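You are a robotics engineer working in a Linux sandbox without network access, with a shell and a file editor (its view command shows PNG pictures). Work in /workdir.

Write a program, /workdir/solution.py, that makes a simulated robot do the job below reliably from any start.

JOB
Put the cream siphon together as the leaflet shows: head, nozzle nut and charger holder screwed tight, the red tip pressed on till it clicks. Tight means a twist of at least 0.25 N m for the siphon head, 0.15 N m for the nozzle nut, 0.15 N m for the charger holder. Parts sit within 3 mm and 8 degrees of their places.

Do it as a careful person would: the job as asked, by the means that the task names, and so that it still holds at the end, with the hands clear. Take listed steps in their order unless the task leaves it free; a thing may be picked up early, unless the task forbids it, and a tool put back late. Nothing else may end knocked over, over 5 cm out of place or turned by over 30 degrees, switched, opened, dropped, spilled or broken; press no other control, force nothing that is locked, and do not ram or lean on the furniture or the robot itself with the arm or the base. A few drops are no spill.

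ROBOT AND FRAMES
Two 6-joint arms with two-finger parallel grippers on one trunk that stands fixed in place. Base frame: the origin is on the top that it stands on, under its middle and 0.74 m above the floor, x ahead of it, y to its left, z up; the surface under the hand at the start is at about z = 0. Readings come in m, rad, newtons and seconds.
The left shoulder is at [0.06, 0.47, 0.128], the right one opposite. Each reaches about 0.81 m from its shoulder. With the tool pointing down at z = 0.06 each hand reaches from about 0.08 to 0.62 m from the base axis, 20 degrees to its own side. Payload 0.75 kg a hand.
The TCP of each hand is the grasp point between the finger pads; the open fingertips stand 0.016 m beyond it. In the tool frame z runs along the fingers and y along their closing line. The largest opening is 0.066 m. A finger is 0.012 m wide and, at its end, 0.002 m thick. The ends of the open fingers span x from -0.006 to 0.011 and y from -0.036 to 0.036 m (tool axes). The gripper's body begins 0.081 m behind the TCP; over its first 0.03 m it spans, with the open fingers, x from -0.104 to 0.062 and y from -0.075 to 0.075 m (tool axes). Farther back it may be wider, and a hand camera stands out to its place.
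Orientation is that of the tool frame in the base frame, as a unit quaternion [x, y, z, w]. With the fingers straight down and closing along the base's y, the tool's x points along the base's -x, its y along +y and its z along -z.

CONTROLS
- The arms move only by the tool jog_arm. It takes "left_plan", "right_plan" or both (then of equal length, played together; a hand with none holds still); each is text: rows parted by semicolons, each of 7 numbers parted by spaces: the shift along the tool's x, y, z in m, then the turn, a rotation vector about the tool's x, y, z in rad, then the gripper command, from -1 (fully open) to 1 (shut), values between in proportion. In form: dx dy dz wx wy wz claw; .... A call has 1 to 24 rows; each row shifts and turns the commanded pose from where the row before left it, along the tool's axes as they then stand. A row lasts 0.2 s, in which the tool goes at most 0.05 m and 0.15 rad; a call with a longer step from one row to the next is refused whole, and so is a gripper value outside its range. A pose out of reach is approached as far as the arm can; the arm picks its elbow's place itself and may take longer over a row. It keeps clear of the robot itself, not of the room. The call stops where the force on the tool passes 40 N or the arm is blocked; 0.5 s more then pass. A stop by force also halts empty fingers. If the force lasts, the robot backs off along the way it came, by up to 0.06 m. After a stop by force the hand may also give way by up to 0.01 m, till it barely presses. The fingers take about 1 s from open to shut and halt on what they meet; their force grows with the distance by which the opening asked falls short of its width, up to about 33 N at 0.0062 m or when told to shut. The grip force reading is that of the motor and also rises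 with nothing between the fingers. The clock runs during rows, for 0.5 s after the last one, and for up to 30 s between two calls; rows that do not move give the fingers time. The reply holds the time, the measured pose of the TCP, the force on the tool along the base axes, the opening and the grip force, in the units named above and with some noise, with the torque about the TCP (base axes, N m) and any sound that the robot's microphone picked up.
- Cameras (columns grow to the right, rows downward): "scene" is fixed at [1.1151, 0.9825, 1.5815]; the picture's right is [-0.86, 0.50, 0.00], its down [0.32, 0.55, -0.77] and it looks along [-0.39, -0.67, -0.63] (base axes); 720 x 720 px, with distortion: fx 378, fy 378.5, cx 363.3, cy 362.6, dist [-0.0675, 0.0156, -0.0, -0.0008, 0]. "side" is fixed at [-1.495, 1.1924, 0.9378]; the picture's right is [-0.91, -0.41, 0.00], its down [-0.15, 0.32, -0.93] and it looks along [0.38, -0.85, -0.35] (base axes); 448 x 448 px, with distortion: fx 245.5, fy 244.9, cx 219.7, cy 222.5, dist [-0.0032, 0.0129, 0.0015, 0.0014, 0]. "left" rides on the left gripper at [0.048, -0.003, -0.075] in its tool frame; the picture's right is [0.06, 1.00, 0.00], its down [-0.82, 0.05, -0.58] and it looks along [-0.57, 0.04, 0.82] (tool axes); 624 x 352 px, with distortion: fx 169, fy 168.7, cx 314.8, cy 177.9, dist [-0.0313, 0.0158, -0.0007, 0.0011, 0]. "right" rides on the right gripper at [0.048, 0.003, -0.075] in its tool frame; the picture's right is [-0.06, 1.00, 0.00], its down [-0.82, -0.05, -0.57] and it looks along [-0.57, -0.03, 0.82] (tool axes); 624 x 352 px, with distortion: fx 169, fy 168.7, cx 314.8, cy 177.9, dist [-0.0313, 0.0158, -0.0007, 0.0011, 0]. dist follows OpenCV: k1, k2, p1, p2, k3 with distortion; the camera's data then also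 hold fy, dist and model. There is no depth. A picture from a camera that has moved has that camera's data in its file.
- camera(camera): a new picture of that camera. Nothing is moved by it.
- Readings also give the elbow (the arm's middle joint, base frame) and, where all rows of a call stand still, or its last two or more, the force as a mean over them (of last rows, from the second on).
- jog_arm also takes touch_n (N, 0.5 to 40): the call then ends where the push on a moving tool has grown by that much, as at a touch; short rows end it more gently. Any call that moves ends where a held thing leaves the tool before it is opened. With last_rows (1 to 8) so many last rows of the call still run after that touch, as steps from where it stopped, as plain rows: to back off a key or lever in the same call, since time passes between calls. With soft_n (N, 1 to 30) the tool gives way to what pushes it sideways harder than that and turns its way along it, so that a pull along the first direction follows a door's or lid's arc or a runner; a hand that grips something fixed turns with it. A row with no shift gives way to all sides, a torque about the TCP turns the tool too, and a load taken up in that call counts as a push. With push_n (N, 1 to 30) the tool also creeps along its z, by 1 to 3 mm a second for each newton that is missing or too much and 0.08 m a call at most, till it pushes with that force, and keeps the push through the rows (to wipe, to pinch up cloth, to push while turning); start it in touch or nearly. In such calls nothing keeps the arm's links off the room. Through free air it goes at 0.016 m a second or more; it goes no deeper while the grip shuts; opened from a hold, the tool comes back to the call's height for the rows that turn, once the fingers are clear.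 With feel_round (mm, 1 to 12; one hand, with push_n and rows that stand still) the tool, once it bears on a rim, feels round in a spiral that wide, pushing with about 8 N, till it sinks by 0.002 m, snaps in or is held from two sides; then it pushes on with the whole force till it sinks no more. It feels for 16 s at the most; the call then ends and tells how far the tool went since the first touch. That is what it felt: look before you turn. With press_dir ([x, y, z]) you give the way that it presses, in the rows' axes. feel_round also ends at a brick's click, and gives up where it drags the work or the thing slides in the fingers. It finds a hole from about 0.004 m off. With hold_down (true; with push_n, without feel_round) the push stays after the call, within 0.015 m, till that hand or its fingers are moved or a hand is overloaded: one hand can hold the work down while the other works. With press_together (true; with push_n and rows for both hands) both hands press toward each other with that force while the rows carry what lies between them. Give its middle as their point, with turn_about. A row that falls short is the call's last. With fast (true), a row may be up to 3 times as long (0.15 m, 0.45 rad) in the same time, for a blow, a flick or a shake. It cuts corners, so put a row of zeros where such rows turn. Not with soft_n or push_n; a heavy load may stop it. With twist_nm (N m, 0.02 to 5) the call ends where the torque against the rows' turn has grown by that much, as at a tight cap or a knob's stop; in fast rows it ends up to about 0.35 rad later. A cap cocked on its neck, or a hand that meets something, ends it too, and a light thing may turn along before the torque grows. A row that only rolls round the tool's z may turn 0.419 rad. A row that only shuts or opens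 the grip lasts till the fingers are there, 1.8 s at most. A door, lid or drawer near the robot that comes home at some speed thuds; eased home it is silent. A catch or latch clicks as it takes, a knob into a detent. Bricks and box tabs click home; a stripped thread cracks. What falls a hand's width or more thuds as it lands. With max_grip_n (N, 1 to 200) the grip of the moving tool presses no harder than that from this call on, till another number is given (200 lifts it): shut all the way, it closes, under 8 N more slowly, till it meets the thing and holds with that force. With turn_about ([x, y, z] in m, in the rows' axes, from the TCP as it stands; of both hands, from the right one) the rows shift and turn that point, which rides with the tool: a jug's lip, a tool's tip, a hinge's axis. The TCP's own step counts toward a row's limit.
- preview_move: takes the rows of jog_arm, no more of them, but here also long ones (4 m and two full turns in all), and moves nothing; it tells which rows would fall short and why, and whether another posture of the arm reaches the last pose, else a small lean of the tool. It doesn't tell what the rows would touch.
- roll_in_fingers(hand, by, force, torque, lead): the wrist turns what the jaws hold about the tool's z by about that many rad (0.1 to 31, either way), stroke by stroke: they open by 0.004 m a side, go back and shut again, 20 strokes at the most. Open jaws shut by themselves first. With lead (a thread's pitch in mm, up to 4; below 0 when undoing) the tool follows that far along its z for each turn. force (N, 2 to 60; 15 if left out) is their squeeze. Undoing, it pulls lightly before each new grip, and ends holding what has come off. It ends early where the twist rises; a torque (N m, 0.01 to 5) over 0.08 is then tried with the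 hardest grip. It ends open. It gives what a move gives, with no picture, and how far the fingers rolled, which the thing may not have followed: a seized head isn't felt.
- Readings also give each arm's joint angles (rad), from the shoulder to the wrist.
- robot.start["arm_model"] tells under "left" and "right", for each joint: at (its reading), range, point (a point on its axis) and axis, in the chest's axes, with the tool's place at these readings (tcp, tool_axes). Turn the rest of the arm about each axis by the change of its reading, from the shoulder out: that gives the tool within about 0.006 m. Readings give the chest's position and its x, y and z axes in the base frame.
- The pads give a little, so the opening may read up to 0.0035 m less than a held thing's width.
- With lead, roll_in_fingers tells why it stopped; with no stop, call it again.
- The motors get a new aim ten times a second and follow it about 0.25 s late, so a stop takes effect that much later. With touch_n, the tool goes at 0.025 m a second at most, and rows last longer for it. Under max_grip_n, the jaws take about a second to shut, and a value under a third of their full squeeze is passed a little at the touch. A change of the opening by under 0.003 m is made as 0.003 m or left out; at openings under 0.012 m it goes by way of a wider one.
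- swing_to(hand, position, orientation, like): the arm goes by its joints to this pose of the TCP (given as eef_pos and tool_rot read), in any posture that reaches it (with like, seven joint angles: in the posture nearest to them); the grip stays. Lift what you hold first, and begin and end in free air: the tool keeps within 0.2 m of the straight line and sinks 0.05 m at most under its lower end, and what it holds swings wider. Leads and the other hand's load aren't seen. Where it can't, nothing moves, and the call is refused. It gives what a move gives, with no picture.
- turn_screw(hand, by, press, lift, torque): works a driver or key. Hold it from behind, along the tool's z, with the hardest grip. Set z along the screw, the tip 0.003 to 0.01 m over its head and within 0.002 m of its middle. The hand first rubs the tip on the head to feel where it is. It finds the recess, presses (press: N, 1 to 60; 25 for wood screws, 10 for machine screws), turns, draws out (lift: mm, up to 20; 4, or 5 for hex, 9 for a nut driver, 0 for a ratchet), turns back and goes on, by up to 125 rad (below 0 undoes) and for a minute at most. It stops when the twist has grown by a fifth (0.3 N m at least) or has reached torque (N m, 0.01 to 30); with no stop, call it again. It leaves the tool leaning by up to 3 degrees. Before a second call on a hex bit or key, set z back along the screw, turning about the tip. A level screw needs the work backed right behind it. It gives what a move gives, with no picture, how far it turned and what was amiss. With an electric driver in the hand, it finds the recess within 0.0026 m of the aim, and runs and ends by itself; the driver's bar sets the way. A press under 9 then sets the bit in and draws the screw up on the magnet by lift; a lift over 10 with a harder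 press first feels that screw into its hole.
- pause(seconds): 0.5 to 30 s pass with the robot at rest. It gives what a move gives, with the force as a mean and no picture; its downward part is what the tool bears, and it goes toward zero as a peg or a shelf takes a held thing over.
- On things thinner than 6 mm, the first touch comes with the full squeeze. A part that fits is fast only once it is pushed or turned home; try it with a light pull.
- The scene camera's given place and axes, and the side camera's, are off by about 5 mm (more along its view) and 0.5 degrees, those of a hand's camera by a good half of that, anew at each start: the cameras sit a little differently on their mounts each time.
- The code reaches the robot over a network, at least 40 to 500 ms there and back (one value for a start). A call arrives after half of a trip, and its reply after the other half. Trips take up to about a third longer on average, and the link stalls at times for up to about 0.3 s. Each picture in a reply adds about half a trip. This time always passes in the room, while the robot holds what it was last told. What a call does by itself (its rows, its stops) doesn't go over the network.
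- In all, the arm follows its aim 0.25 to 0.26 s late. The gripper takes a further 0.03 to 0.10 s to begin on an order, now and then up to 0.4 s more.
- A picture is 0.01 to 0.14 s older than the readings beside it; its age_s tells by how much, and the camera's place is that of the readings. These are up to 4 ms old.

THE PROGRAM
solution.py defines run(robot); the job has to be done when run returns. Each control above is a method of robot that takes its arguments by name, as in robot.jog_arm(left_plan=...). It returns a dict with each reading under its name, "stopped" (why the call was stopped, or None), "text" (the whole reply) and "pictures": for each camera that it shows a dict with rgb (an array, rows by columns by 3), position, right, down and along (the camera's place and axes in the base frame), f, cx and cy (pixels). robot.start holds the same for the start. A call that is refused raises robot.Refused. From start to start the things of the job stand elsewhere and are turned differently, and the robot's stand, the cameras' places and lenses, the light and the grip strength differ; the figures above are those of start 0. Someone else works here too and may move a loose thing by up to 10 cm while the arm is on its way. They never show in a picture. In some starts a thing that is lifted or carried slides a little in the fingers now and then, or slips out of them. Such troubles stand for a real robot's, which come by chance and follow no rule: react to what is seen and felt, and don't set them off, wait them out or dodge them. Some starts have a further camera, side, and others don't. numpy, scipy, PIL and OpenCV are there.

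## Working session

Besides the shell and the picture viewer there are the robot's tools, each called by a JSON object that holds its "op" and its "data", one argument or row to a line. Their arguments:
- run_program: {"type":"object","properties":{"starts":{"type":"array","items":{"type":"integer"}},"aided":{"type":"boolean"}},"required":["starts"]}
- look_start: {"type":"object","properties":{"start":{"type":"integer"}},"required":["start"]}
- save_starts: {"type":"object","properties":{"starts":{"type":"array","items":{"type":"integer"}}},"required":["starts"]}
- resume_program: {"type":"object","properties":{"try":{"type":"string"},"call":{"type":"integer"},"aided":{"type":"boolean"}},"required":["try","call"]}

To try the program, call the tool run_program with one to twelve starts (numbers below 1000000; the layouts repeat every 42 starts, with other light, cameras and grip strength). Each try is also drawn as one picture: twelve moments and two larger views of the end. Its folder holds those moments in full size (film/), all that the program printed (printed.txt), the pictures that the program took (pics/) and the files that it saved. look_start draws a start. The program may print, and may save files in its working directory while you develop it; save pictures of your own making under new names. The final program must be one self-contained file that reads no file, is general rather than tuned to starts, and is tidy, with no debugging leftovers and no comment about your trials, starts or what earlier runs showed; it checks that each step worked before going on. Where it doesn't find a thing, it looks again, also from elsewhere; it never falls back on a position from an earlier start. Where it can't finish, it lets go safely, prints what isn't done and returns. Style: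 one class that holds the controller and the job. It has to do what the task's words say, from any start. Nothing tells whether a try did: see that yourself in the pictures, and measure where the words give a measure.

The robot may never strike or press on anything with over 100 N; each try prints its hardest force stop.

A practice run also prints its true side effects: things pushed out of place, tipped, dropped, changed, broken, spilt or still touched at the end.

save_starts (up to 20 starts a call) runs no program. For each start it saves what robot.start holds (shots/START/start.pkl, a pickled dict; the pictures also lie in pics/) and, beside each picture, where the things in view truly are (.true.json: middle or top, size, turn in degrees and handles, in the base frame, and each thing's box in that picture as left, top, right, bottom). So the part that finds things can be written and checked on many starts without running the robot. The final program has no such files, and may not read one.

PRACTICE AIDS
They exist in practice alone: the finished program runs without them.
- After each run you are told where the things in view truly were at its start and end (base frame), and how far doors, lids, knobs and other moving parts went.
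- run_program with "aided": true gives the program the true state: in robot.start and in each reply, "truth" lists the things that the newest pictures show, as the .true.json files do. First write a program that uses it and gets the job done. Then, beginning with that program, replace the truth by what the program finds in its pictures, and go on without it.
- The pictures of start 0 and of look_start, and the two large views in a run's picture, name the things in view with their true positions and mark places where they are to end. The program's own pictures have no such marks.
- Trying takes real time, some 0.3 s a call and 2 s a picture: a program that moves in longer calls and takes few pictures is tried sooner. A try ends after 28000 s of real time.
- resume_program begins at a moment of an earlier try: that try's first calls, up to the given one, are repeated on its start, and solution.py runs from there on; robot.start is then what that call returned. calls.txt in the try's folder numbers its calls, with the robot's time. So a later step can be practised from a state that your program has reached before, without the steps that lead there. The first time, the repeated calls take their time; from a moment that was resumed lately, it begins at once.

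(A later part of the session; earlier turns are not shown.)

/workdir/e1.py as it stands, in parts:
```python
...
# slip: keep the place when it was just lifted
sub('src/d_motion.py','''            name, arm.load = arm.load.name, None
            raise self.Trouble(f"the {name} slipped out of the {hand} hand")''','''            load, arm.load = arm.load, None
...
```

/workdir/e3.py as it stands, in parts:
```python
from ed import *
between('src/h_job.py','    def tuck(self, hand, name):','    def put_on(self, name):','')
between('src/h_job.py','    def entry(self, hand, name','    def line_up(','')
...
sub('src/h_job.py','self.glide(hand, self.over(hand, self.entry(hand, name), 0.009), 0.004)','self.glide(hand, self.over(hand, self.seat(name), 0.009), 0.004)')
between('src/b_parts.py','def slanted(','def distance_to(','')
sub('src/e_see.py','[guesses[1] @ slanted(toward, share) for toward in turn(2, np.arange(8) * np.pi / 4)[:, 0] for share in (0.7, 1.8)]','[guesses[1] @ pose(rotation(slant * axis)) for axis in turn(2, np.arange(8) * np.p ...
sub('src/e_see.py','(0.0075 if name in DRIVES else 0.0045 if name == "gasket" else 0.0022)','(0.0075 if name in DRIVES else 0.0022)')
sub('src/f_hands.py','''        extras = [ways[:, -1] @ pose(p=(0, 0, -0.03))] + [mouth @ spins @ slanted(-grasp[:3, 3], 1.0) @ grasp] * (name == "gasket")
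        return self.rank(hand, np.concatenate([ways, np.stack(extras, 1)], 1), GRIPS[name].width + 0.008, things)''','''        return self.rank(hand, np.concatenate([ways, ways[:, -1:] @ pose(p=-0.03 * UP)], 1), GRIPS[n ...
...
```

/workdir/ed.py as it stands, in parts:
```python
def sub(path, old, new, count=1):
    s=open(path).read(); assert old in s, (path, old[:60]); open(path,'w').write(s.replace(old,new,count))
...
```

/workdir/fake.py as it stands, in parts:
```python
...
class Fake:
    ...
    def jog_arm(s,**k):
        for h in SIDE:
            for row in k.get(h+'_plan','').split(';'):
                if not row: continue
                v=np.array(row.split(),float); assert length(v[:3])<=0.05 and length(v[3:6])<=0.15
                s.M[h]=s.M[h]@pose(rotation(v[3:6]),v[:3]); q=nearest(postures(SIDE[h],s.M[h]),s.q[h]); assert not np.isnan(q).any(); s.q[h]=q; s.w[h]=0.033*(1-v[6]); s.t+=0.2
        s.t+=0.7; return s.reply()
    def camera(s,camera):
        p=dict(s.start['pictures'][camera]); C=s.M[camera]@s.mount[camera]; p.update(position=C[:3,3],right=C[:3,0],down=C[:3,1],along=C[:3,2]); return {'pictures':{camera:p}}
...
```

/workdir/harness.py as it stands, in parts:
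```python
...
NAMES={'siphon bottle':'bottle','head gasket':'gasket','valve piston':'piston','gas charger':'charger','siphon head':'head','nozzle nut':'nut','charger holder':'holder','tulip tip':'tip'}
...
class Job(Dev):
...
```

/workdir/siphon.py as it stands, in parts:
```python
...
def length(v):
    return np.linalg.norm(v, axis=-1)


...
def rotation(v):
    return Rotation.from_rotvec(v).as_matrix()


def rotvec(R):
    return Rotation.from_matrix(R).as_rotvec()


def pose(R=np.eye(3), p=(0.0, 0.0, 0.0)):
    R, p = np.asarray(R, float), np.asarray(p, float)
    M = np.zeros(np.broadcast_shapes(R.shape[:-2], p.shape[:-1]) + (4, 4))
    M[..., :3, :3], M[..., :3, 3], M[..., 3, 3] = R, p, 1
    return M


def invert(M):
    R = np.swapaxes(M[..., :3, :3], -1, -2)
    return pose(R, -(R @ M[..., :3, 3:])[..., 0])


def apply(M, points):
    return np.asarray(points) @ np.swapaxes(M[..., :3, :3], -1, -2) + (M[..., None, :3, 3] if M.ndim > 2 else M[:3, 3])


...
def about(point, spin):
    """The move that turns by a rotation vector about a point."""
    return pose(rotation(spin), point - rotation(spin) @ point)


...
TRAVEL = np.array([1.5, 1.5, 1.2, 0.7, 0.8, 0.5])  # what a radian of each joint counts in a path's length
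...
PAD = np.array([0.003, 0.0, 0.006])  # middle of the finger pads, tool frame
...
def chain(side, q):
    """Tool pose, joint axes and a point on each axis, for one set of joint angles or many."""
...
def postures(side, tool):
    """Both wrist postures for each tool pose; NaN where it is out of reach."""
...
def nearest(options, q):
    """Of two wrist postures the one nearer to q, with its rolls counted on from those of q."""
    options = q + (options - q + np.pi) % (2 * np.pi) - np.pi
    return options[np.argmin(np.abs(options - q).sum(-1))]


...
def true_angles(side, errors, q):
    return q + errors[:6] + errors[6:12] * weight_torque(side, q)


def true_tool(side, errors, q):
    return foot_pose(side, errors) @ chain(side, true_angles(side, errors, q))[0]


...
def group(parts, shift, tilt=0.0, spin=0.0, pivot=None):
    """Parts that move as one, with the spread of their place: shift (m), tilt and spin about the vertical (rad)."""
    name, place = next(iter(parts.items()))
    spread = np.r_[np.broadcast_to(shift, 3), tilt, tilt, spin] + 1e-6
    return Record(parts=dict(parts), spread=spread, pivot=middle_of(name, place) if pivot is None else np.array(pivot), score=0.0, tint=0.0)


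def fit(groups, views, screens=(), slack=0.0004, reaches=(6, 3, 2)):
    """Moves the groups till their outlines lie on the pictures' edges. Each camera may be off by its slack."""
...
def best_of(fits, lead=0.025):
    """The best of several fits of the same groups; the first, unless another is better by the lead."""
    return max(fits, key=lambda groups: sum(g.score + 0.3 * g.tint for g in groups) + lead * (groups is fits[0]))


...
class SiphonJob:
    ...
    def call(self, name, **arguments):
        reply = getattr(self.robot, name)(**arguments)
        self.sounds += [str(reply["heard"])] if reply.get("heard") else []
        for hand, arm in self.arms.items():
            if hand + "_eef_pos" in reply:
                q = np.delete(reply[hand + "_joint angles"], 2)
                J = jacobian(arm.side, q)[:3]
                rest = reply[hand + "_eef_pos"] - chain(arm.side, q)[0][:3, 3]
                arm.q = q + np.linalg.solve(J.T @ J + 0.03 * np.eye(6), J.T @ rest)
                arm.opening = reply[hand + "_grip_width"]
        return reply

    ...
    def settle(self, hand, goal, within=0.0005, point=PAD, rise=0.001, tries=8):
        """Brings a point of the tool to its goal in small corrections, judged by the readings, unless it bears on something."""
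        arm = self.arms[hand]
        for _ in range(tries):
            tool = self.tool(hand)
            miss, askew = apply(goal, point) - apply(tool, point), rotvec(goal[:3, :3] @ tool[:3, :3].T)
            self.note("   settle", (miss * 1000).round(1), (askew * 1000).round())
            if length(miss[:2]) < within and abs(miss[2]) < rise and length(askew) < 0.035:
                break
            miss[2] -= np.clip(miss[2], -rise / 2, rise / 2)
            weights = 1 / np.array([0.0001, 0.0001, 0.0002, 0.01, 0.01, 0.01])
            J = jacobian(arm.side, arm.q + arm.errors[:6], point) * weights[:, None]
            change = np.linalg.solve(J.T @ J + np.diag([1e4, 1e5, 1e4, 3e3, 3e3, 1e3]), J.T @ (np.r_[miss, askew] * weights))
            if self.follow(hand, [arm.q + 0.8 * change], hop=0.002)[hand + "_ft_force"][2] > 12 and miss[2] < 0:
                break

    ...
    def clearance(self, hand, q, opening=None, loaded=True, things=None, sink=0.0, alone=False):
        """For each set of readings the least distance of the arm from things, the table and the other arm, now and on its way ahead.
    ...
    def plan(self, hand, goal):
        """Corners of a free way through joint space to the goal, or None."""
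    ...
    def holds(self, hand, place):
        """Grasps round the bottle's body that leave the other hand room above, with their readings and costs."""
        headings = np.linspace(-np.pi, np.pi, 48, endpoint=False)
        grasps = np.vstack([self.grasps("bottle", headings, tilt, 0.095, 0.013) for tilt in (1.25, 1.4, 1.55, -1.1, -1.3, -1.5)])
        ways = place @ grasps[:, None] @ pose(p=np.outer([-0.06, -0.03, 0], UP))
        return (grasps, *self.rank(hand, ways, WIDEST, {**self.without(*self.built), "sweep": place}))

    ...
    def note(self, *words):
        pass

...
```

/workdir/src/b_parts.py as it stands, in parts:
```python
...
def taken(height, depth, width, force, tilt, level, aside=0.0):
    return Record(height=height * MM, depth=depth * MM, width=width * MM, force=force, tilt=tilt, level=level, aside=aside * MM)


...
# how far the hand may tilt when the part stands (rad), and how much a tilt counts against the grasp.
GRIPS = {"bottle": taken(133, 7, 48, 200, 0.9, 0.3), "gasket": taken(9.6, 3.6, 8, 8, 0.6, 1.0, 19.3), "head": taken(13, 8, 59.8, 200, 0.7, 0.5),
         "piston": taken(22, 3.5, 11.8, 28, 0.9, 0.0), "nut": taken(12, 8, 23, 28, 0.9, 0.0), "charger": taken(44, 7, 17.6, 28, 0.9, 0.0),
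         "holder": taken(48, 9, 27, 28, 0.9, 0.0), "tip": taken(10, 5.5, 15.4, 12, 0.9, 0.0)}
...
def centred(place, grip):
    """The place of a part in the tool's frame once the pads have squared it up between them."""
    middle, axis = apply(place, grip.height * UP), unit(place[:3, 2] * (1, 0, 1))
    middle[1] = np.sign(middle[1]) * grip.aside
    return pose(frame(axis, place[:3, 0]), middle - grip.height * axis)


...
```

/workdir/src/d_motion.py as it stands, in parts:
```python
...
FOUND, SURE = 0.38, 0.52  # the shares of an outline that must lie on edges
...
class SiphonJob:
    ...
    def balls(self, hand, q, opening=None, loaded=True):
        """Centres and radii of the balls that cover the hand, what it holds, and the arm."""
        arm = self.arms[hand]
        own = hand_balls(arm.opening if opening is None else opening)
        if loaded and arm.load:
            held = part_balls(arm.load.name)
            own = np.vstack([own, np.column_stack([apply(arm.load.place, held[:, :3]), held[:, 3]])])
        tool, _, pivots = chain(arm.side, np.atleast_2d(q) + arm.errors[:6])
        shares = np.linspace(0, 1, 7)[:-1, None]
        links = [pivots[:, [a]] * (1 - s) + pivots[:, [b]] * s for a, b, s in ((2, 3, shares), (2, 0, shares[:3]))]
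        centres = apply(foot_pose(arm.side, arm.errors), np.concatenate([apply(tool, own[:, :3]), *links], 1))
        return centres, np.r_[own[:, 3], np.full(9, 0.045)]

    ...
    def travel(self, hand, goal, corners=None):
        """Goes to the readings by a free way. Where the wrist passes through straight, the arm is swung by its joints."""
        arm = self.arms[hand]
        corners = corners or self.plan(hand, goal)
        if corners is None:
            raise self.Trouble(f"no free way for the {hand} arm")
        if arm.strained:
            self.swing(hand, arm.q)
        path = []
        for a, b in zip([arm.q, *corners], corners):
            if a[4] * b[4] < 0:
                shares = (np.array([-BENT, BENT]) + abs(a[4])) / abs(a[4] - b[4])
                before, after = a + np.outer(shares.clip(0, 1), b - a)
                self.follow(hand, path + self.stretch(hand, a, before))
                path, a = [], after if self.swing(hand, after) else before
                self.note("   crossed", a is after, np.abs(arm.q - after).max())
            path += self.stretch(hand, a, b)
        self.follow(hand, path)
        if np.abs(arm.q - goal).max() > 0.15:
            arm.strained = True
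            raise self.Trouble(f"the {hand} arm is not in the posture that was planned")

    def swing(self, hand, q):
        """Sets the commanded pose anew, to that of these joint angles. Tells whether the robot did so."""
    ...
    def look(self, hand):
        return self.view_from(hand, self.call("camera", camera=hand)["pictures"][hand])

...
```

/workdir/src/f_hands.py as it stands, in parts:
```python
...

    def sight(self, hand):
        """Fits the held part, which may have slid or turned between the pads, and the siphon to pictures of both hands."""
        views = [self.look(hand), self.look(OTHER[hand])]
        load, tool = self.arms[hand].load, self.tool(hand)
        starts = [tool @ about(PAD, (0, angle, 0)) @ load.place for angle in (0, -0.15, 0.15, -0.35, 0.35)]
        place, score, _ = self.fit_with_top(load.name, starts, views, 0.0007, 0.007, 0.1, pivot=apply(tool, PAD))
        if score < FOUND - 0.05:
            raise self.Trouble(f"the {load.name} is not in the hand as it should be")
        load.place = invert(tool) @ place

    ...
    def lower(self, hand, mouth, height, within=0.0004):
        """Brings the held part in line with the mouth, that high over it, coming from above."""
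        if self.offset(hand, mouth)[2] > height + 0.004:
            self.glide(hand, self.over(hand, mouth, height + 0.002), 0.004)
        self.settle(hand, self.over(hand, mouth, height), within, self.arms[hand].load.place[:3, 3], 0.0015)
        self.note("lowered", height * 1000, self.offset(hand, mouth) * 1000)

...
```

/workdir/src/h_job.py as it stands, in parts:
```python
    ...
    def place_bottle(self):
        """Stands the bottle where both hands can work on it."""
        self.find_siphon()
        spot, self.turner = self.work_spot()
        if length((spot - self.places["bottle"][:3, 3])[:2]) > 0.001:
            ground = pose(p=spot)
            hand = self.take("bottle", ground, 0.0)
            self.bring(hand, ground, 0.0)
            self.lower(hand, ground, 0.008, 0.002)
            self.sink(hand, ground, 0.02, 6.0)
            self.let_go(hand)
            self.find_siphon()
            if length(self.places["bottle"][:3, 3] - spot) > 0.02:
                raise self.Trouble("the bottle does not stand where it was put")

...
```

```bash
cd /workdir && cat > tc.py <<'EOF'
"""tc.py run from to part,part : calls with truth"""
import pickle,sys
from harness import NAMES
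C=pickle.load(open('/workdir/runs/%s/calls.pkl'%sys.argv[1].replace('_','_start'),'rb')); parts=sys.argv[4].split(','); last=None
for c in C:
    if int(sys.argv[2])<=c[0]<=int(sys.argv[3]):
        r=c[3]; t=[ (NAMES[t['name']][:3],*t['centre'],t['yaw'],t['tilt']) for t in r.get('truth',[]) or [] if NAMES.get(t['name']) in parts]
        h=c[2].get('hand') or c[2].get('camera') or [k[:-5] for k in c[2] if k.endswith('_plan')][0]
        n=len(c[2].get(h+'_plan','').split(';'))
        if len(sys.argv)>5 and t==last: continue
        print(c[0],c[1][:4],h[0],n,*([r.get(h+'_ft_force'),r.get(h+'_eef_pos'),r.get(h+'_grip_width')] if c[1]!='camera' else []),'' if t==last else str(t).replace("'",'').replace(',',''),'STOP' if r.get('stopped') else ''); last=t
EOF
python tc.py 028_16 800 854 bottle,charger,nut,holder 1; python tc.py 028_16 0 800 charger 1
```

```text
800 jog_ r 18 [-2.4, -5.0, -3.3] [0.3604, -0.1987, 0.2914] 0.0227 [(bot 0.283 -0.137 0.08 131.0 0) (cha 0.327 -0.071 0.042 9.0 0) (nut 0.221 -0.052 0.021 123.0 90) (hol 0.453 -0.019 0.023 16.0 90)] 
813 jog_ l 1 [-1.1, 5.1, 4.7] [0.2195, -0.0558, 0.0195] 0.0218 [(bot 0.283 -0.137 0.08 131.0 0) (cha 0.327 -0.071 0.042 9.0 0) (nut 0.221 -0.051 0.021 121.0 90) (hol 0.453 -0.019 0.023 16.0 90)] 
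814 jog_ l 6 [-0.1, 0.2, -4.5] [0.2167, -0.0549, 0.0456] 0.0218 [(bot 0.283 -0.137 0.08 131.0 0) (cha 0.327 -0.071 0.042 9.0 0) (nut 0.218 -0.05 0.047 120.0 90) (hol 0.453 -0.019 0.023 16.0 90)] 
815 jog_ l 15 [-3.6, 7.7, -2.0] [0.2705, -0.0332, 0.1883] 0.0218 [(bot 0.283 -0.137 0.08 131.0 0) (cha 0.327 -0.071 0.042 9.0 0) (nut 0.273 -0.029 0.187 107.0 60) (hol 0.453 -0.019 0.023 16.0 90)] 
816 jog_ l 15 [-4.4, 8.5, -2.4] [0.2728, -0.1485, 0.2493] 0.0218 [(bot 0.283 -0.137 0.08 131.0 0) (cha 0.327 -0.071 0.042 9.0 0) (nut 0.276 -0.147 0.248 76.0 0) (hol 0.453 -0.019 0.023 16.0 90)] 
818 came r 1 [(bot 0.283 -0.137 0.08 131.0 0) (cha 0.327 -0.071 0.042 9.0 0) (nut 0.277 -0.147 0.248 76.0 0) (hol 0.453 -0.019 0.023 16.0 90)] 
821 jog_ l 7 [0.9, -1.7, 3.9] [0.2753, -0.1546, 0.2254] 0.0218 [(bot 0.283 -0.137 0.08 131.0 0) (cha 0.327 -0.071 0.042 9.0 0) (nut 0.279 -0.153 0.224 76.0 0) (hol 0.453 -0.019 0.023 16.0 90)] 
822 jog_ l 2 [0.5, -1.0, 2.4] [0.2749, -0.1541, 0.2215] 0.0218 [(bot 0.283 -0.137 0.08 131.0 0) (cha 0.327 -0.071 0.042 9.0 0) (nut 0.278 -0.152 0.22 76.0 0) (hol 0.453 -0.019 0.023 16.0 90)] 
823 came l 1 [(bot 0.283 -0.137 0.08 131.0 0) (cha 0.327 -0.071 0.042 9.0 0) (nut 0.278 -0.152 0.219 76.0 0) (hol 0.453 -0.019 0.023 16.0 90)] 
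825 jog_ l 1 [1.2, -1.3, 2.4] [0.274, -0.154, 0.2184] 0.0218 [(bot 0.283 -0.137 0.08 131.0 0) (cha 0.327 -0.071 0.042 9.0 0) (nut 0.277 -0.152 0.217 76.0 1) (hol 0.453 -0.019 0.023 16.0 90)] 
826 jog_ l 2 [1.6, -0.3, 1.9] [0.2753, -0.1537, 0.2155] 0.0218 [(bot 0.283 -0.137 0.08 131.0 0) (cha 0.327 -0.071 0.042 9.0 0) (nut 0.279 -0.152 0.214 76.0 1) (hol 0.453 -0.019 0.023 16.0 90)] 
828 came r 1 [(bot 0.283 -0.137 0.08 131.0 0) (cha 0.327 -0.071 0.042 9.0 0) (nut 0.279 -0.152 0.213 76.0 1) (hol 0.453 -0.019 0.023 16.0 90)] 
829 jog_ l 1 [1.1, -1.2, 1.8] [0.2744, -0.1533, 0.2118] 0.0218 [(bot 0.283 -0.137 0.08 131.0 0) (cha 0.327 -0.071 0.042 9.0 0) (nut 0.278 -0.152 0.211 76.0 1) (hol 0.453 -0.019 0.023 16.0 90)] 
830 jog_ l 1 [0.6, -1.5, 1.4] [0.2746, -0.1535, 0.2092] 0.0218 [(bot 0.283 -0.137 0.08 131.0 0) (cha 0.327 -0.071 0.042 9.0 0) (nut 0.278 -0.152 0.208 76.0 1) (hol 0.453 -0.019 0.023 16.0 90)] 
831 jog_ l 1 [1.3, -2.4, 2.2] [0.276, -0.1523, 0.2047] 0.0218 [(bot 0.283 -0.137 0.08 131.0 0) (cha 0.327 -0.071 0.042 9.0 0) (nut 0.279 -0.151 0.204 76.0 1) (hol 0.453 -0.019 0.023 16.0 90)] 
832 jog_ l 1 [1.7, -0.8, 2.1] [0.2766, -0.1526, 0.2031] 0.0218 [(bot 0.283 -0.137 0.08 131.0 0) (cha 0.327 -0.071 0.042 9.0 0) (nut 0.28 -0.151 0.202 76.0 1) (hol 0.453 -0.019 0.023 16.0 90)] 
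833 jog_ l 1 [0.9, -1.0, 1.9] [0.2752, -0.1531, 0.1999] 0.0218 [(bot 0.283 -0.137 0.08 131.0 0) (cha 0.327 -0.071 0.042 9.0 0) (nut 0.279 -0.152 0.199 76.0 1) (hol 0.453 -0.019 0.023 16.0 90)] 
834 jog_ l 1 [-0.1, 1.7, 2.2] [0.2753, -0.1526, 0.1959] 0.0218 [(bot 0.283 -0.137 0.08 130.0 0) (cha 0.327 -0.071 0.042 9.0 0) (nut 0.279 -0.152 0.195 77.0 0) (hol 0.453 -0.019 0.023 16.0 90)] 
835 jog_ l 1 [2.1, -1.8, 5.6] [0.275, -0.1534, 0.1957] 0.0218 [(bot 0.283 -0.137 0.08 130.0 0) (cha 0.327 -0.071 0.042 9.0 0) (nut 0.278 -0.153 0.195 77.0 0) (hol 0.453 -0.019 0.023 16.0 90)] 
836 jog_ l 1 [-4.7, 8.7, -0.1] [0.2751, -0.1531, 0.1958] 0.0218 [(bot 0.283 -0.137 0.08 130.0 0) (cha 0.327 -0.071 0.042 9.0 0) (nut 0.278 -0.152 0.195 77.0 0) (hol 0.453 -0.019 0.023 16.0 90)] 
837 jog_ l 1 [-4.4, 8.9, 0.3] [0.2758, -0.1535, 0.1959] 0.0218 [(bot 0.283 -0.137 0.08 131.0 0) (cha 0.327 -0.071 0.042 9.0 0) (nut 0.279 -0.153 0.195 78.0 0) (hol 0.453 -0.019 0.023 16.0 90)] 
838 jog_ l 1 [3.3, -4.4, 7.2] [0.2753, -0.1537, 0.1956] 0.0218 [(bot 0.283 -0.137 0.08 131.0 0) (cha 0.327 -0.071 0.042 9.0 0) (nut 0.278 -0.153 0.195 78.0 0) (hol 0.453 -0.019 0.023 16.0 90)] 
839 jog_ l 1 [1.3, -4.9, 6.4] [0.275, -0.1534, 0.1955] 0.0218 [(bot 0.282 -0.137 0.08 131.0 0) (cha 0.327 -0.071 0.042 9.0 0) (nut 0.278 -0.152 0.195 79.0 0) (hol 0.453 -0.019 0.023 16.0 90)] 
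849 swin l 1 [2.8, -7.2, 4.6] [0.2981, -0.102, 0.2] 0.0659 [(bot 0.282 -0.136 0.08 131.0 1) (cha 0.327 -0.071 0.042 9.0 0) (nut 0.278 -0.15 0.195 79.0 1) (hol 0.453 -0.019 0.023 16.0 90)] 
850 jog_ l 10 [-0.3, 2.5, 2.6] [0.2408, -0.0855, 0.1894] 0.0659 [(bot 0.257 -0.132 0.086 129.0 20) (cha 0.327 -0.071 0.042 9.0 0) (nut 0.215 -0.138 0.194 78.0 20) (hol 0.453 -0.019 0.023 16.0 90)] STOP
851 swin l 1 [-0.5, 0.3, 4.8] [0.2409, -0.0855, 0.1893] 0.0659 [(bot 0.257 -0.132 0.086 129.0 20) (cha 0.327 -0.071 0.042 9.0 0) (nut 0.215 -0.138 0.194 79.0 20) (hol 0.453 -0.019 0.023 16.0 90)] 
852 jog_ l 6 [0.3, -1.0, -3.7] [0.3649, -0.0006, 0.1849] 0.0659 [(bot 0.368 -0.078 0.043 154.0 88) (cha 0.299 -0.011 0.019 -26.0 90) (nut 0.435 0.017 0.052 152.0 88) (hol 0.46 -0.019 0.024 16.0 90)] 
853 swin l 1 [0.1, 0.0, -3.7] [0.4045, 0.1023, 0.1869] 0.0659 [(bot 0.368 -0.076 0.04 154.0 90) (cha 0.273 0.002 0.019 154.0 90) (nut 0.433 0.02 0.044 154.0 90) (hol 0.464 -0.018 0.023 15.0 90)] 
854 jog_ l 12 [1.0, -1.8, -3.1] [0.2451, 0.4155, 0.2804] 0.0659 [(bot 0.368 -0.076 0.04 153.0 90) (cha 0.273 0.002 0.019 154.0 90) (nut 0.433 0.02 0.045 154.0 90) (hol 0.464 -0.018 0.023 15.0 90)] 
1 jog_ r 12 [4.1, 2.0, 3.0] [0.2387, -0.4218, 0.2815] 0.0659 [(cha 0.327 -0.071 0.042 9.0 0)] 
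```

```bash
cd /workdir && cat > t50.py <<'EOF'
from harness import *
import sys
os.chdir('/workdir/v')
class R: start={}
d='/workdir/runs/028_start16/'
j=Job(R,d+'cp_on_nut.pkl'); C={c[0]:c for c in pickle.load(open(d+'calls.pkl','rb'))}
h='left'; arm=j.arms[h]; arm.opening=0.066; j.arms['right'].q=C[846][5]['right'][0]
for n in range(846,852): print(n,C[n][5][h][0],j.clearance(h,C[n][5][h][0])*1000)
g,q,cost=j.holds(h,j.places['bottle']); goal=q[cost.argmin(),0]
print(goal, j.clearance(h,np.delete(C[849][2]['like'],2))*1000)
print((j.clearance(h,np.linspace(arm.q,goal,30))*1000).round(), length((goal-arm.q)*TRAVEL))
print(j.plan(h,goal))
EOF
python t50.py
```

```text
846 [ 1.1008  0.4466  1.2755  0.6771  0.6318 -0.813 ] [33.1572]
847 [ 1.0999  0.4509  1.2756  0.6791  0.632  -0.815 ] [31.4247]
848 [ 1.1393  0.3617  1.4699  0.503   0.2568 -0.592 ] [22.469]
849 [ 1.1962  0.3562  1.6953  0.265  -0.2369 -0.262 ] [15.6244]
850 [ 1.2567  0.4408  1.9457  0.0021 -0.9864  0.108 ] [26.2597]
851 [ 1.2566  0.441   1.9457  0.0021 -0.9864  0.113 ] [26.1089]
[ 1.244   0.5576  1.9628  0.0142 -0.9523  0.0394] [21.1167]
[ 33.  24.  16.   9.   5.   3.  -0.  -8. -10. -10. -11. -10.  -8.  -7.  -7.  -7.  -7.  -7.  -6.  -5.  -7.  -9.  -6.  -6.  -6.  -7.   0.   8.  16.  25.] 1.6590002624991174
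[array([ 1.102 ,  0.3265,  1.2753,  0.6801,  0.6286, -0.8129]), array([ 1.2453,  0.3389,  1.9321,  0.0248, -0.7061,  0.0256]), array([ 1.244 ,  0.5576,  1.9628,  0.0142, -0.9523,  0.0394])]
```

```bash
cd /workdir && cat >> t50.py <<'EOF'
for n in (848,849,850): print(C[n][3]['time'], [l for l in C[n][3]['text'].split('\n') if not l.startswith(('right','chest'))][:12])
A=C[850][4]['left']; print(A[:3,3])
for row in C[850][2]['left_plan'].split(';'):
    r=np.array(row.split(),float); A=A@pose(rotation(r[3:6]),r[:3]); qq=nearest(postures(1.0,A),C[850][5][h][0]); print(A[:3,3],A[:3,2],qq,j.clearance(h,qq)*1000)
print({k:j.places[k][:3,3] for k in j.built}, j.places['head'][:3,0], arm.errors[:6])
print(true_tool(1.0,arm.errors,C[849][5][h][0]))
EOF
python t50.py | tail -22
```

```text
[ 1.244   0.5576  1.9628  0.0142 -0.9523  0.0394] [21.1167]
[ 33.  24.  16.   9.   5.   3.  -0.  -8. -10. -10. -11. -10.  -8.  -7.  -7.  -7.  -7.  -7.  -6.  -5.  -7.  -9.  -6.  -6.  -6.  -7.   0.   8.  16.  25.] 1.6590002624991174
[array([ 1.102 ,  0.3265,  1.2753,  0.6801,  0.6286, -0.8129]), array([ 1.2453,  0.3389,  1.9321,  0.0248, -0.7061,  0.0256]), array([ 1.244 ,  0.5576,  1.9628,  0.0142, -0.9523,  0.0394])]
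1252.3 ['time: 1252.3', 'left_eef_pos: [0.3, -0.1097, 0.2174]', 'left_tool_rot: [0.523, 0.677, -0.301, 0.421]', 'left_ft_force: [2.3, -3.4, 1.4]', 'left_moment: [0.12, 0.03, -0.06]', 'left_grip_width: 0.0659', 'left_grip_force: 0.1', 'left_joint angles: [1.14, 0.361, 0.0, 1.47, 0.503, 0.257, -0.592]', 'left_elbow: [0.1281, 0.3228, 0.3879]', "left joints allow a turn about the tool's z of: [2.443, -3.665]"]
1253.7 ['time: 1253.7', 'left_eef_pos: [0.2981, -0.102, 0.2]', 'left_tool_rot: [0.431, 0.662, -0.324, 0.521]', 'left_ft_force: [2.8, -7.2, 4.6]', 'left_moment: [-0.03, 0.24, 0.07]', 'left_grip_width: 0.0659', 'left_grip_force: 0.2', 'left_joint angles: [1.196, 0.356, 0.0, 1.695, 0.265, -0.237, -0.262]', 'left_elbow: [0.119, 0.321, 0.3881]']
1256.5 ['time: 1256.5', 'left_eef_pos: [0.2408, -0.0855, 0.1894]', 'left_tool_rot: [0.349, 0.541, -0.483, 0.594]', 'left_ft_force: [-0.3, 2.5, 2.6]', 'left_moment: [-0.23, 0.1, -0.07]', 'left_grip_width: 0.0659', 'left_grip_force: 0.2', 'left_joint angles: [1.257, 0.442, 0.0, 1.946, 0.002, -0.986, 0.108]', 'left_elbow: [0.116, 0.2969, 0.3738]', "left joints allow a turn about the tool's z of: [3.142, -2.967]", 'stops so far: 1, the hardest at 40 N', 'stopped in row 10 (left hand): the force on the tool passed its limit at 40 N (the readings are from after the stop); the commanded pose is now the measured one']
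[ 0.2968 -0.0989  0.21  ]
[ 0.2909 -0.0947  0.218 ] [ 0.4114 -0.8937 -0.1787] [ 1.2033  0.3137  1.7474  0.2034 -0.3163 -0.2252] [29.2268]
[ 0.283  -0.0926  0.2106] [ 0.4038 -0.9047 -0.1356] [ 1.214   0.3219  1.7959  0.1552 -0.4151 -0.1633] [28.2605]
[ 0.267  -0.0884  0.2004] [ 0.3738 -0.925  -0.0684] [ 1.2304  0.3346  1.8705  0.0811 -0.5672 -0.068 ] [33.4806]
[ 0.2541 -0.0847  0.1943] [ 0.3429 -0.939  -0.0252] [ 1.2411  0.3428  1.919   0.0329 -0.666  -0.006 ] [35.3755]
[ 0.2465 -0.0824  0.1912] [ 0.3227 -0.9465 -0.0023] [ 1.2468  0.3472  1.9451  0.007  -0.7192  0.0273] [32.5582]
[ 0.2474 -0.083   0.1793] [ 0.3233 -0.9463 -0.0049] [ 1.2455  0.3749  1.9487  0.0058 -0.7479  0.0289] [29.3186]
[ 0.2484 -0.0833  0.1595] [ 0.3239 -0.9461 -0.0056] [ 1.2434  0.4223  1.9553  0.0034 -0.8013  0.0319] [24.4884]
[ 0.2479 -0.0824  0.1292] [ 0.3219 -0.9467 -0.0066] [ 1.243   0.4952  1.9655 -0.0001 -0.8833  0.0365] [23.75]
[ 0.247  -0.0807  0.1097] [ 0.3204 -0.9472 -0.0073] [ 1.2427  0.5426  1.9722 -0.0024 -0.9367  0.0395] [24.75]
[ 0.2465 -0.0793  0.0993] [ 0.3196 -0.9475 -0.0077] [ 1.2425  0.5681  1.9758 -0.0036 -0.9654  0.0411] [25.75]
{'bottle': array([ 0.2827, -0.1382,  0.0093]), 'gasket': array([ 0.2827, -0.1382,  0.1413]), 'head': array([ 0.2827, -0.1382,  0.1373]), 'piston': array([ 0.2781, -0.1536,  0.1673]), 'nut': array([ 0.2781, -0.1536,  0.1773])} [-0.2851 -0.9585  0.    ] [-0.0137 -0.017  -0.014   0.0172  0.0341 -0.0633]
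[[-0.0659  0.9077  0.4144  0.3048]
 [ 0.276   0.4157 -0.8666 -0.0967]
 [-0.9589  0.0573 -0.2779  0.1983]
 [ 0.      0.      0.      1.    ]]
```

```bash
cd /workdir && sed -n 846,853p runs/028_start16/calls.txt | cut -c1-120; cat > solution.py <<'EOF'
import pickle
def run(robot):
    C={c[0]:c for c in pickle.load(open('/workdir/runs/028_start16/calls.pkl','rb'))}
    def show(r): print(r['time'],r.get('left_eef_pos'),[(t['centre'],t['tilt']) for t in r.get('truth',[]) if t['name'] in('nozzle nut','siphon bottle')],bool(r.get('stopped')))
    show(robot.start)
    show(robot.swing_to(**C[849][2]))
    for _ in range(4): show(robot.pause(seconds=0.5))
    robot.camera(camera='left')
    show(robot.jog_arm(**C[850][2]))
EOF
```

```text
846 1248.9 s jog_arm
847 1249.9 s swing_to
848 1252.3 s jog_arm
849 1253.7 s swing_to
850 1256.5 s jog_arm
851 1257.3 s swing_to
852 1259.1 s jog_arm
853 1260.5 s swing_to
```

{"op": "resume_program", "data": {
  "try": "028_start16",
  "call": 848,
  "aided": true
}}

```text
start 16: the program ran to its end; ended at 1261 s after 7 calls; force stops 1, the hardest at 40 N; side effects: cream head is still touched; picture: runs/029_start16/film.png
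truly, at the start (base frame, m): siphon bottle middle [0.361, -0.002, 0.08], turned 150.0 degrees; head gasket middle [0.309, 0.196, 0.016], turned 63.0 degrees; valve piston middle [0.263, -0.019, 0.023], turned 156.0 degrees; gas charger middle [0.327, -0.071, 0.042], turned 9.0 degrees; siphon head middle [0.225, 0.071, 0.033], turned -168.0 degrees; nozzle nut middle [0.22, -0.052, 0.021], turned 123.0 degrees; charger holder middle [0.452, -0.019, 0.023], turned 16.0 degrees; tulip tip middle [0.2, -0.131, 0.009], turned -159.0 degrees; siphon parts board middle [0.336, 0.038, 0.014], turned -83.0 degrees; siphon leaflet middle [0.617, 0.012, 0.133], turned -81.0 degrees; green staff t-shirt middle [0.319, 0.501, 0.04], its own corners (two of the hem, then the upper outer ends) [[0.4, 0.405, 0.002], [0.198, 0.497, 0.002], [0.207, 0.481, 0.019], [0.371, 0.511, 0.001]], the middle of its top edge [0.238, 0.544, 0.011], 14% lying open
truly, at the end (base frame, m): siphon bottle middle [0.257, -0.132, 0.086], turned 130.0 degrees; siphon head middle [0.228, -0.136, 0.162], turned 75.0 degrees; nozzle nut middle [0.215, -0.139, 0.194], turned 79.0 degrees; charger holder middle [0.453, -0.019, 0.023], turned 16.0 degrees; tulip tip middle [0.2, -0.131, 0.009], turned -159.0 degrees; siphon parts board middle [0.337, 0.038, 0.014], turned -83.0 degrees; siphon leaflet middle [0.617, 0.012, 0.133], turned -81.0 degrees
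truly, parts that move: label printer cover turns from 0 (shut) to 100 (open) degrees: -0 at the start, -0 to -0 on the way, -0 at the end
1252.3 [0.2999, -0.1095, 0.2175] [([0.282, -0.137, 0.08], 0), ([0.278, -0.152, 0.195], 0)] False
1253.7 [0.2979, -0.1018, 0.2001] [([0.283, -0.136, 0.08], 1), ([0.279, -0.15, 0.195], 1)] False
1254.9 [0.2988, -0.1009, 0.1991] [([0.281, -0.136, 0.081], 1), ([0.275, -0.151, 0.195], 1)] False
1256.0 [0.2988, -0.101, 0.1991] [([0.281, -0.136, 0.081], 1), ([0.275, -0.151, 0.195], 1)] False
1257.0 [0.2988, -0.101, 0.1991] [([0.281, -0.136, 0.08], 1), ([0.275, -0.151, 0.195], 1)] False
1258.2 [0.2988, -0.101, 0.1991] [([0.281, -0.136, 0.08], 1), ([0.275, -0.151, 0.195], 1)] False
1261.2 [0.2399, -0.0862, 0.1893] [([0.257, -0.132, 0.086], 20), ([0.215, -0.139, 0.194], 20)] True
```

```bash
cd /workdir; ls runs/029_start16/pics runs/029_start16/film; python -c "
import cv2,glob
f=sorted(glob.glob('runs/029_start16/pics/*left.png'))[-1]; im=cv2.imread(f); cv2.imwrite('v/a.png',cv2.resize(im,None,fx=1.6,fy=1.6,interpolation=cv2.INTER_CUBIC))"
```

```text
runs/029_start16/film:
00_0s.png
01_39s.png
02_76s.png
03_151s.png
04_214s.png
05_302s.png
06_423s.png
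07_587s.png
08_764s.png
09_941s.png
10_1100s.png
11_1261s.png

runs/029_start16/pics:
913_left.json
913_left.png
```

View /workdir/v/a.png

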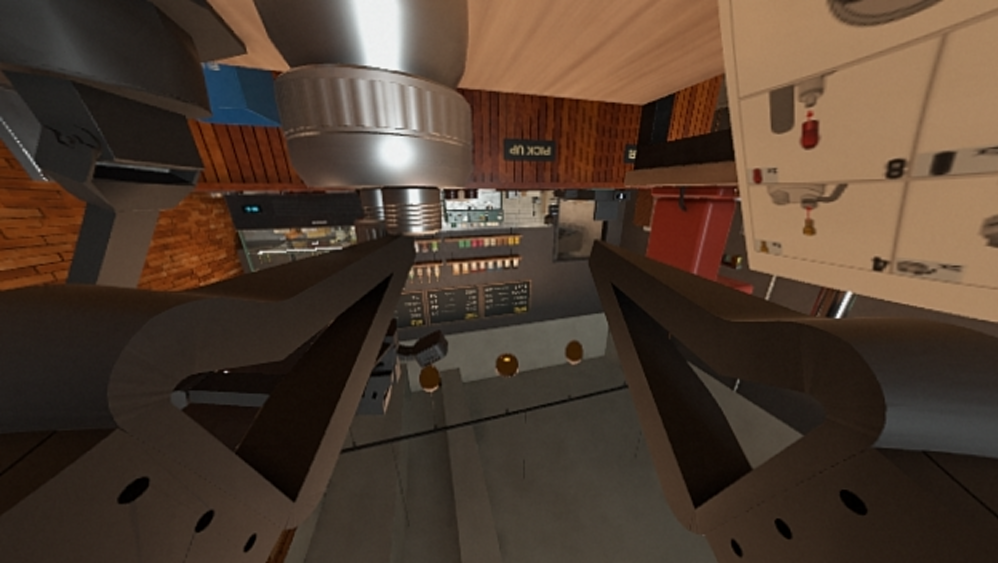

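```bash
cd /workdir && cat > e4.py <<'EOF'
from ed import *
sub('src/d_motion.py','chain(arm.side, np.atleast_2d(q) + arm.errors[:6])','chain(arm.side, true_angles(arm.side, arm.errors, np.atleast_2d(q)))')
sub('src/d_motion.py','after if self.swing(hand, after) else before','after if self.swing(hand, after + arm.play) else before')
sub('src/b_parts.py','taken(133, 7, 48, 200, 0.9, 0.3)','taken(133, 7, 48, 200, 0.9, 1.5)')
sub('src/f_hands.py','''    def sight(self, hand):
        """Fits the held part, which may have slid or turned between the pads, and the siphon to pictures of both hands."""
''','''    def glance(self, hand):
        """Fits the held part, which may have slid or turned between the pads, to a picture of its own hand."""
        view, load, tool = self.look(hand), self.arms[hand].load, self.tool(hand)
        starts = [{load.name: tool @ about(PAD, (0, angle, 0)) @ load.place} for angle in sorted(np.arange(-6, 7) * 0.08, key=abs)]
        found, = best_of([fit([group(start, 0.0015, 0.04, pivot=apply(tool, PAD))], [view], slack=0) for start in starts], 0.05)
        self.note("glance", found.score, rotvec((invert(tool) @ found.parts[load.name] @ invert(load.place))[:3, :3]), found.parts[load.name][:3, 2:].T)
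        if found.score > FOUND:
            load.place = centred(invert(tool) @ found.parts[load.name], GRIPS[load.name])

    def sight(self, hand):
        """Fits the held part and the siphon to pictures of both hands."""
''')
sub('src/h_job.py','''            self.lower(hand, ground, 0.008, 0.002)
''','''            for height in (0.02, 0.008):
                self.glance(hand)
                self.lower(hand, ground, height, 0.002)
''')
EOF
python e4.py; ./build.sh; ./seg.sh 028_start8 535 600 150| grep -v match; python tc.py 028_8 548 584 holder,charger 1
```

```text
[536 794s] fit holder 0.52 [-0.04 -0.12 -0.31] top 0.65 [ 0.18 -0.18 0.01] eye [-0.37 -0.45 0.17] tint 0.83 
[536 794s] offset [-0.61 -0.27 6.01] [-0.00 0.01]
[541 800s] lowered 3.5 [ 0.21 -0.09 4.511 ]
[543 800s] fit holder 0.55 [0.02 0.41 0.37] top 0.64 [ 1.19 -0.10 -0.57] eye [ 0.50 -0.40 0.17] tint 0.84 
[543 800s] offset [0.62 1.06 5.26] [0.00 0.00]
[545 803s] lowered 3.5 [-0.36 0.10 4.58]
[547 803s] fit holder 0.55 [0.11 0.132 0.09] top 0.62 [ 0.33 -0.06 0.86] eye [ 1.29 -0.55 -0.17] tint 0.82 
[547 803s] offset [-0.07 0.77 3.58] [-0.00 0.00]
[548 806s] lowered 3.5 [-0.34 -0.41 3.94]
[550 806s] fit holder 0.55 [ 0.04 0.16 -0.072 ] top 0.63 [ 0.76 -0.08 -0.83] eye [ 1.79 -0.59 -0.757 ] tint 0.83 
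[550 806s] offset [-0.04 0.76 4.356 ] [-0.00 0.00]
[551 808s] sink [ 0.50 -0.51 4.42] 3.102 10.51 4.5
[552 808s] sink [ 0.29 -0.38 4.33] 5.961 10.51 5.6
[553 809s] sink [0.90 1.01 4.38] 9.037 10.51 8.3
[554 810s] sink [0.26 0.41 4.07] 11.58 10.51 10
[555 811s] sunk -4.075
[558 812s] fit holder 0.54 [-0.169 -0.16 -0.37 ] top 0.64 [-1.421 0.63 -0.04] eye [ 0.32 0.13 -0.03] tint 0.83 
[558 812s] offset [-0.13 -1.40 4.18] [-0.00 0.004 ]
[559 814s] lowered 3.5 [-0.02 -0.31 4.60]
[561 814s] fit holder 0.55 [0.14 0.30 0.10] top 0.64 [0.23 0.03 1.53] eye [ 1.21 -0.01 0.00] tint 0.86 
[561 814s] offset [0.42 0.18 3.16] [-0.00 0.005 ]
[562 816s] sink [-0.286 0.06 3.21] 3.071 10.54 2.4
[563 817s] sink [-0.20 0.06 2.836 ] 5.509 10.54 3.8
[564 818s] sink [ 0.09 -0.16 2.59] 8.142 10.54 4.4
[565 818s] sink [-0.08 -0.52 2.47] 10.97 10.54 7.3
[566 819s] sunk -2.474
[569 820s] fit holder 0.51 [ 0.07 -0.06 0.076 ] top 0.65 [-0.34 0.12 0.19] eye [ 0.98 0.13 -0.01] tint 0.85 
[569 820s] offset [-0.04 0.31 6.72] [0.00 0.00]
[573 826s] lowered 3.5 [-0.10 -0.32 4.583 ]
[575 826s] fit holder 0.53 [0.09 0.089 0.08] top 0.66 [ 0.07 0.11 -0.065 ] eye [0.96 0.25 0.15] tint 0.85 
[575 826s] offset [ 0.096 -0.07 4.62] [0.00 0.007 ]
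[576 828s] sink [ 1.08 -0.21 5.44] 4.24 10.57 3.9
[577 828s] sink [ 0.56 -0.18 2.80] 3.271 10.57 2.3
[578 829s] sink [ 0.504 -0.19 2.67] 6.08 10.57 4.5
[579 830s] sink [ 0.48 -0.15 2.57] 8.925 10.57 7.3
[580 831s] sink [ 0.21 -0.40 2.54] 11.88 10.57 9.5
[581 832s] sunk -2.542
[582 832s] TROUBLE the holder does not go onto its seat
[586 844s] crossed True 0.007465
[598 868s] refit built 0.60 [ 0.37 -0.27 -1.50] -0.005414
548 jog_ r 2 [-2.3, -2.8, 1.9] [0.258, 0.0727, 0.2835] 0.0258 [(cha 0.246 0.083 0.202 -67.0 2) (hol 0.246 0.083 0.27 -90.0 179)] 
551 jog_ r 1 [-0.8, 0.9, 4.5] [0.2589, 0.0726, 0.2832] 0.0258 [(cha 0.246 0.083 0.202 -67.0 3) (hol 0.247 0.083 0.27 -90.0 179)] 
553 jog_ r 1 [-0.1, 1.3, 8.3] [0.2578, 0.0732, 0.2832] 0.0258 [(cha 0.246 0.083 0.202 -67.0 1) (hol 0.246 0.083 0.27 -90.0 179)] 
554 jog_ r 1 [0.5, 3.1, 10.0] [0.2586, 0.0727, 0.2829] 0.0258 [(cha 0.246 0.083 0.202 -67.0 2) (hol 0.247 0.083 0.27 -90.0 179)] 
555 jog_ r 1 [-1.9, -4.6, 1.4] [0.2593, 0.0722, 0.2836] 0.0258 [(cha 0.247 0.083 0.202 -67.0 3) (hol 0.248 0.082 0.271 -90.0 179)] 
556 jog_ r 2 [-0.1, 0.0, -4.9] [0.2582, 0.0732, 0.2835] 0.0258 [(cha 0.245 0.083 0.202 -67.0 0) (hol 0.246 0.083 0.271 -91.0 179)] 
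559 jog_ r 2 [1.8, 5.7, -0.9] [0.2569, 0.0738, 0.2838] 0.0258 [(cha 0.245 0.083 0.202 -67.0 0) (hol 0.245 0.084 0.271 -90.0 179)] 
562 jog_ r 1 [0.1, 2.5, 2.4] [0.2574, 0.0735, 0.2838] 0.0258 [(cha 0.245 0.083 0.202 -67.0 0) (hol 0.245 0.084 0.271 -90.0 178)] 
563 jog_ r 1 [1.0, 2.2, 3.8] [0.2573, 0.0733, 0.2834] 0.0258 [(cha 0.245 0.083 0.202 -67.0 0) (hol 0.245 0.084 0.27 -90.0 179)] 
565 jog_ r 1 [1.7, 1.5, 7.3] [0.2576, 0.0734, 0.283] 0.0258 [(cha 0.245 0.083 0.202 -67.0 1) (hol 0.246 0.084 0.27 -90.0 179)] 
566 jog_ r 1 [1.5, 3.5, -3.5] [0.2575, 0.073, 0.2834] 0.0258 [(cha 0.245 0.083 0.202 -67.0 1) (hol 0.246 0.083 0.27 -90.0 179)] 
567 jog_ r 2 [-0.7, -0.5, -4.7] [0.2568, 0.0734, 0.2877] 0.0258 [(cha 0.245 0.083 0.202 -67.0 0) (hol 0.245 0.084 0.275 -90.0 178)] 
570 jog_ r 2 [0.1, -0.6, -0.2] [0.2567, 0.0736, 0.2867] 0.0258 [(cha 0.245 0.083 0.202 -67.0 0) (hol 0.245 0.084 0.274 -90.0 178)] 
571 jog_ r 2 [-0.3, -0.4, 1.2] [0.2567, 0.0737, 0.2863] 0.0258 [(cha 0.245 0.083 0.202 -67.0 0) (hol 0.245 0.084 0.273 -90.0 178)] 
573 jog_ r 2 [-0.1, -2.6, 0.9] [0.2573, 0.0738, 0.2854] 0.0258 [(cha 0.245 0.083 0.202 -67.0 0) (hol 0.245 0.084 0.272 -90.0 178)] 
576 jog_ r 1 [0.3, 2.5, 3.9] [0.2574, 0.074, 0.286] 0.0258 [(cha 0.245 0.083 0.202 -67.0 0) (hol 0.245 0.084 0.273 -90.0 179)] 
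577 jog_ r 1 [0.3, 1.7, 2.3] [0.2573, 0.0732, 0.2833] 0.0258 [(cha 0.245 0.083 0.202 -67.0 0) (hol 0.245 0.083 0.27 -90.0 179)] 
578 jog_ r 1 [0.9, 2.1, 4.5] [0.2573, 0.0732, 0.2832] 0.0258 [(cha 0.245 0.083 0.202 -67.0 0) (hol 0.246 0.083 0.27 -90.0 179)] 
580 jog_ r 1 [1.7, 5.3, 9.5] [0.2573, 0.0731, 0.2831] 0.0258 [(cha 0.245 0.083 0.202 -67.0 0) (hol 0.246 0.083 0.27 -90.0 180)] 
581 jog_ r 1 [-0.2, -2.8, 2.9] [0.2582, 0.0731, 0.283] 0.0258 [(cha 0.245 0.083 0.202 -67.0 1) (hol 0.247 0.084 0.27 -90.0 179)] 
582 jog_ r 2 [-0.2, -0.5, -4.1] [0.2563, 0.0755, 0.2882] 0.0258 [(cha 0.245 0.083 0.202 -67.0 0) (hol 0.245 0.086 0.275 -90.0 179)] 
```

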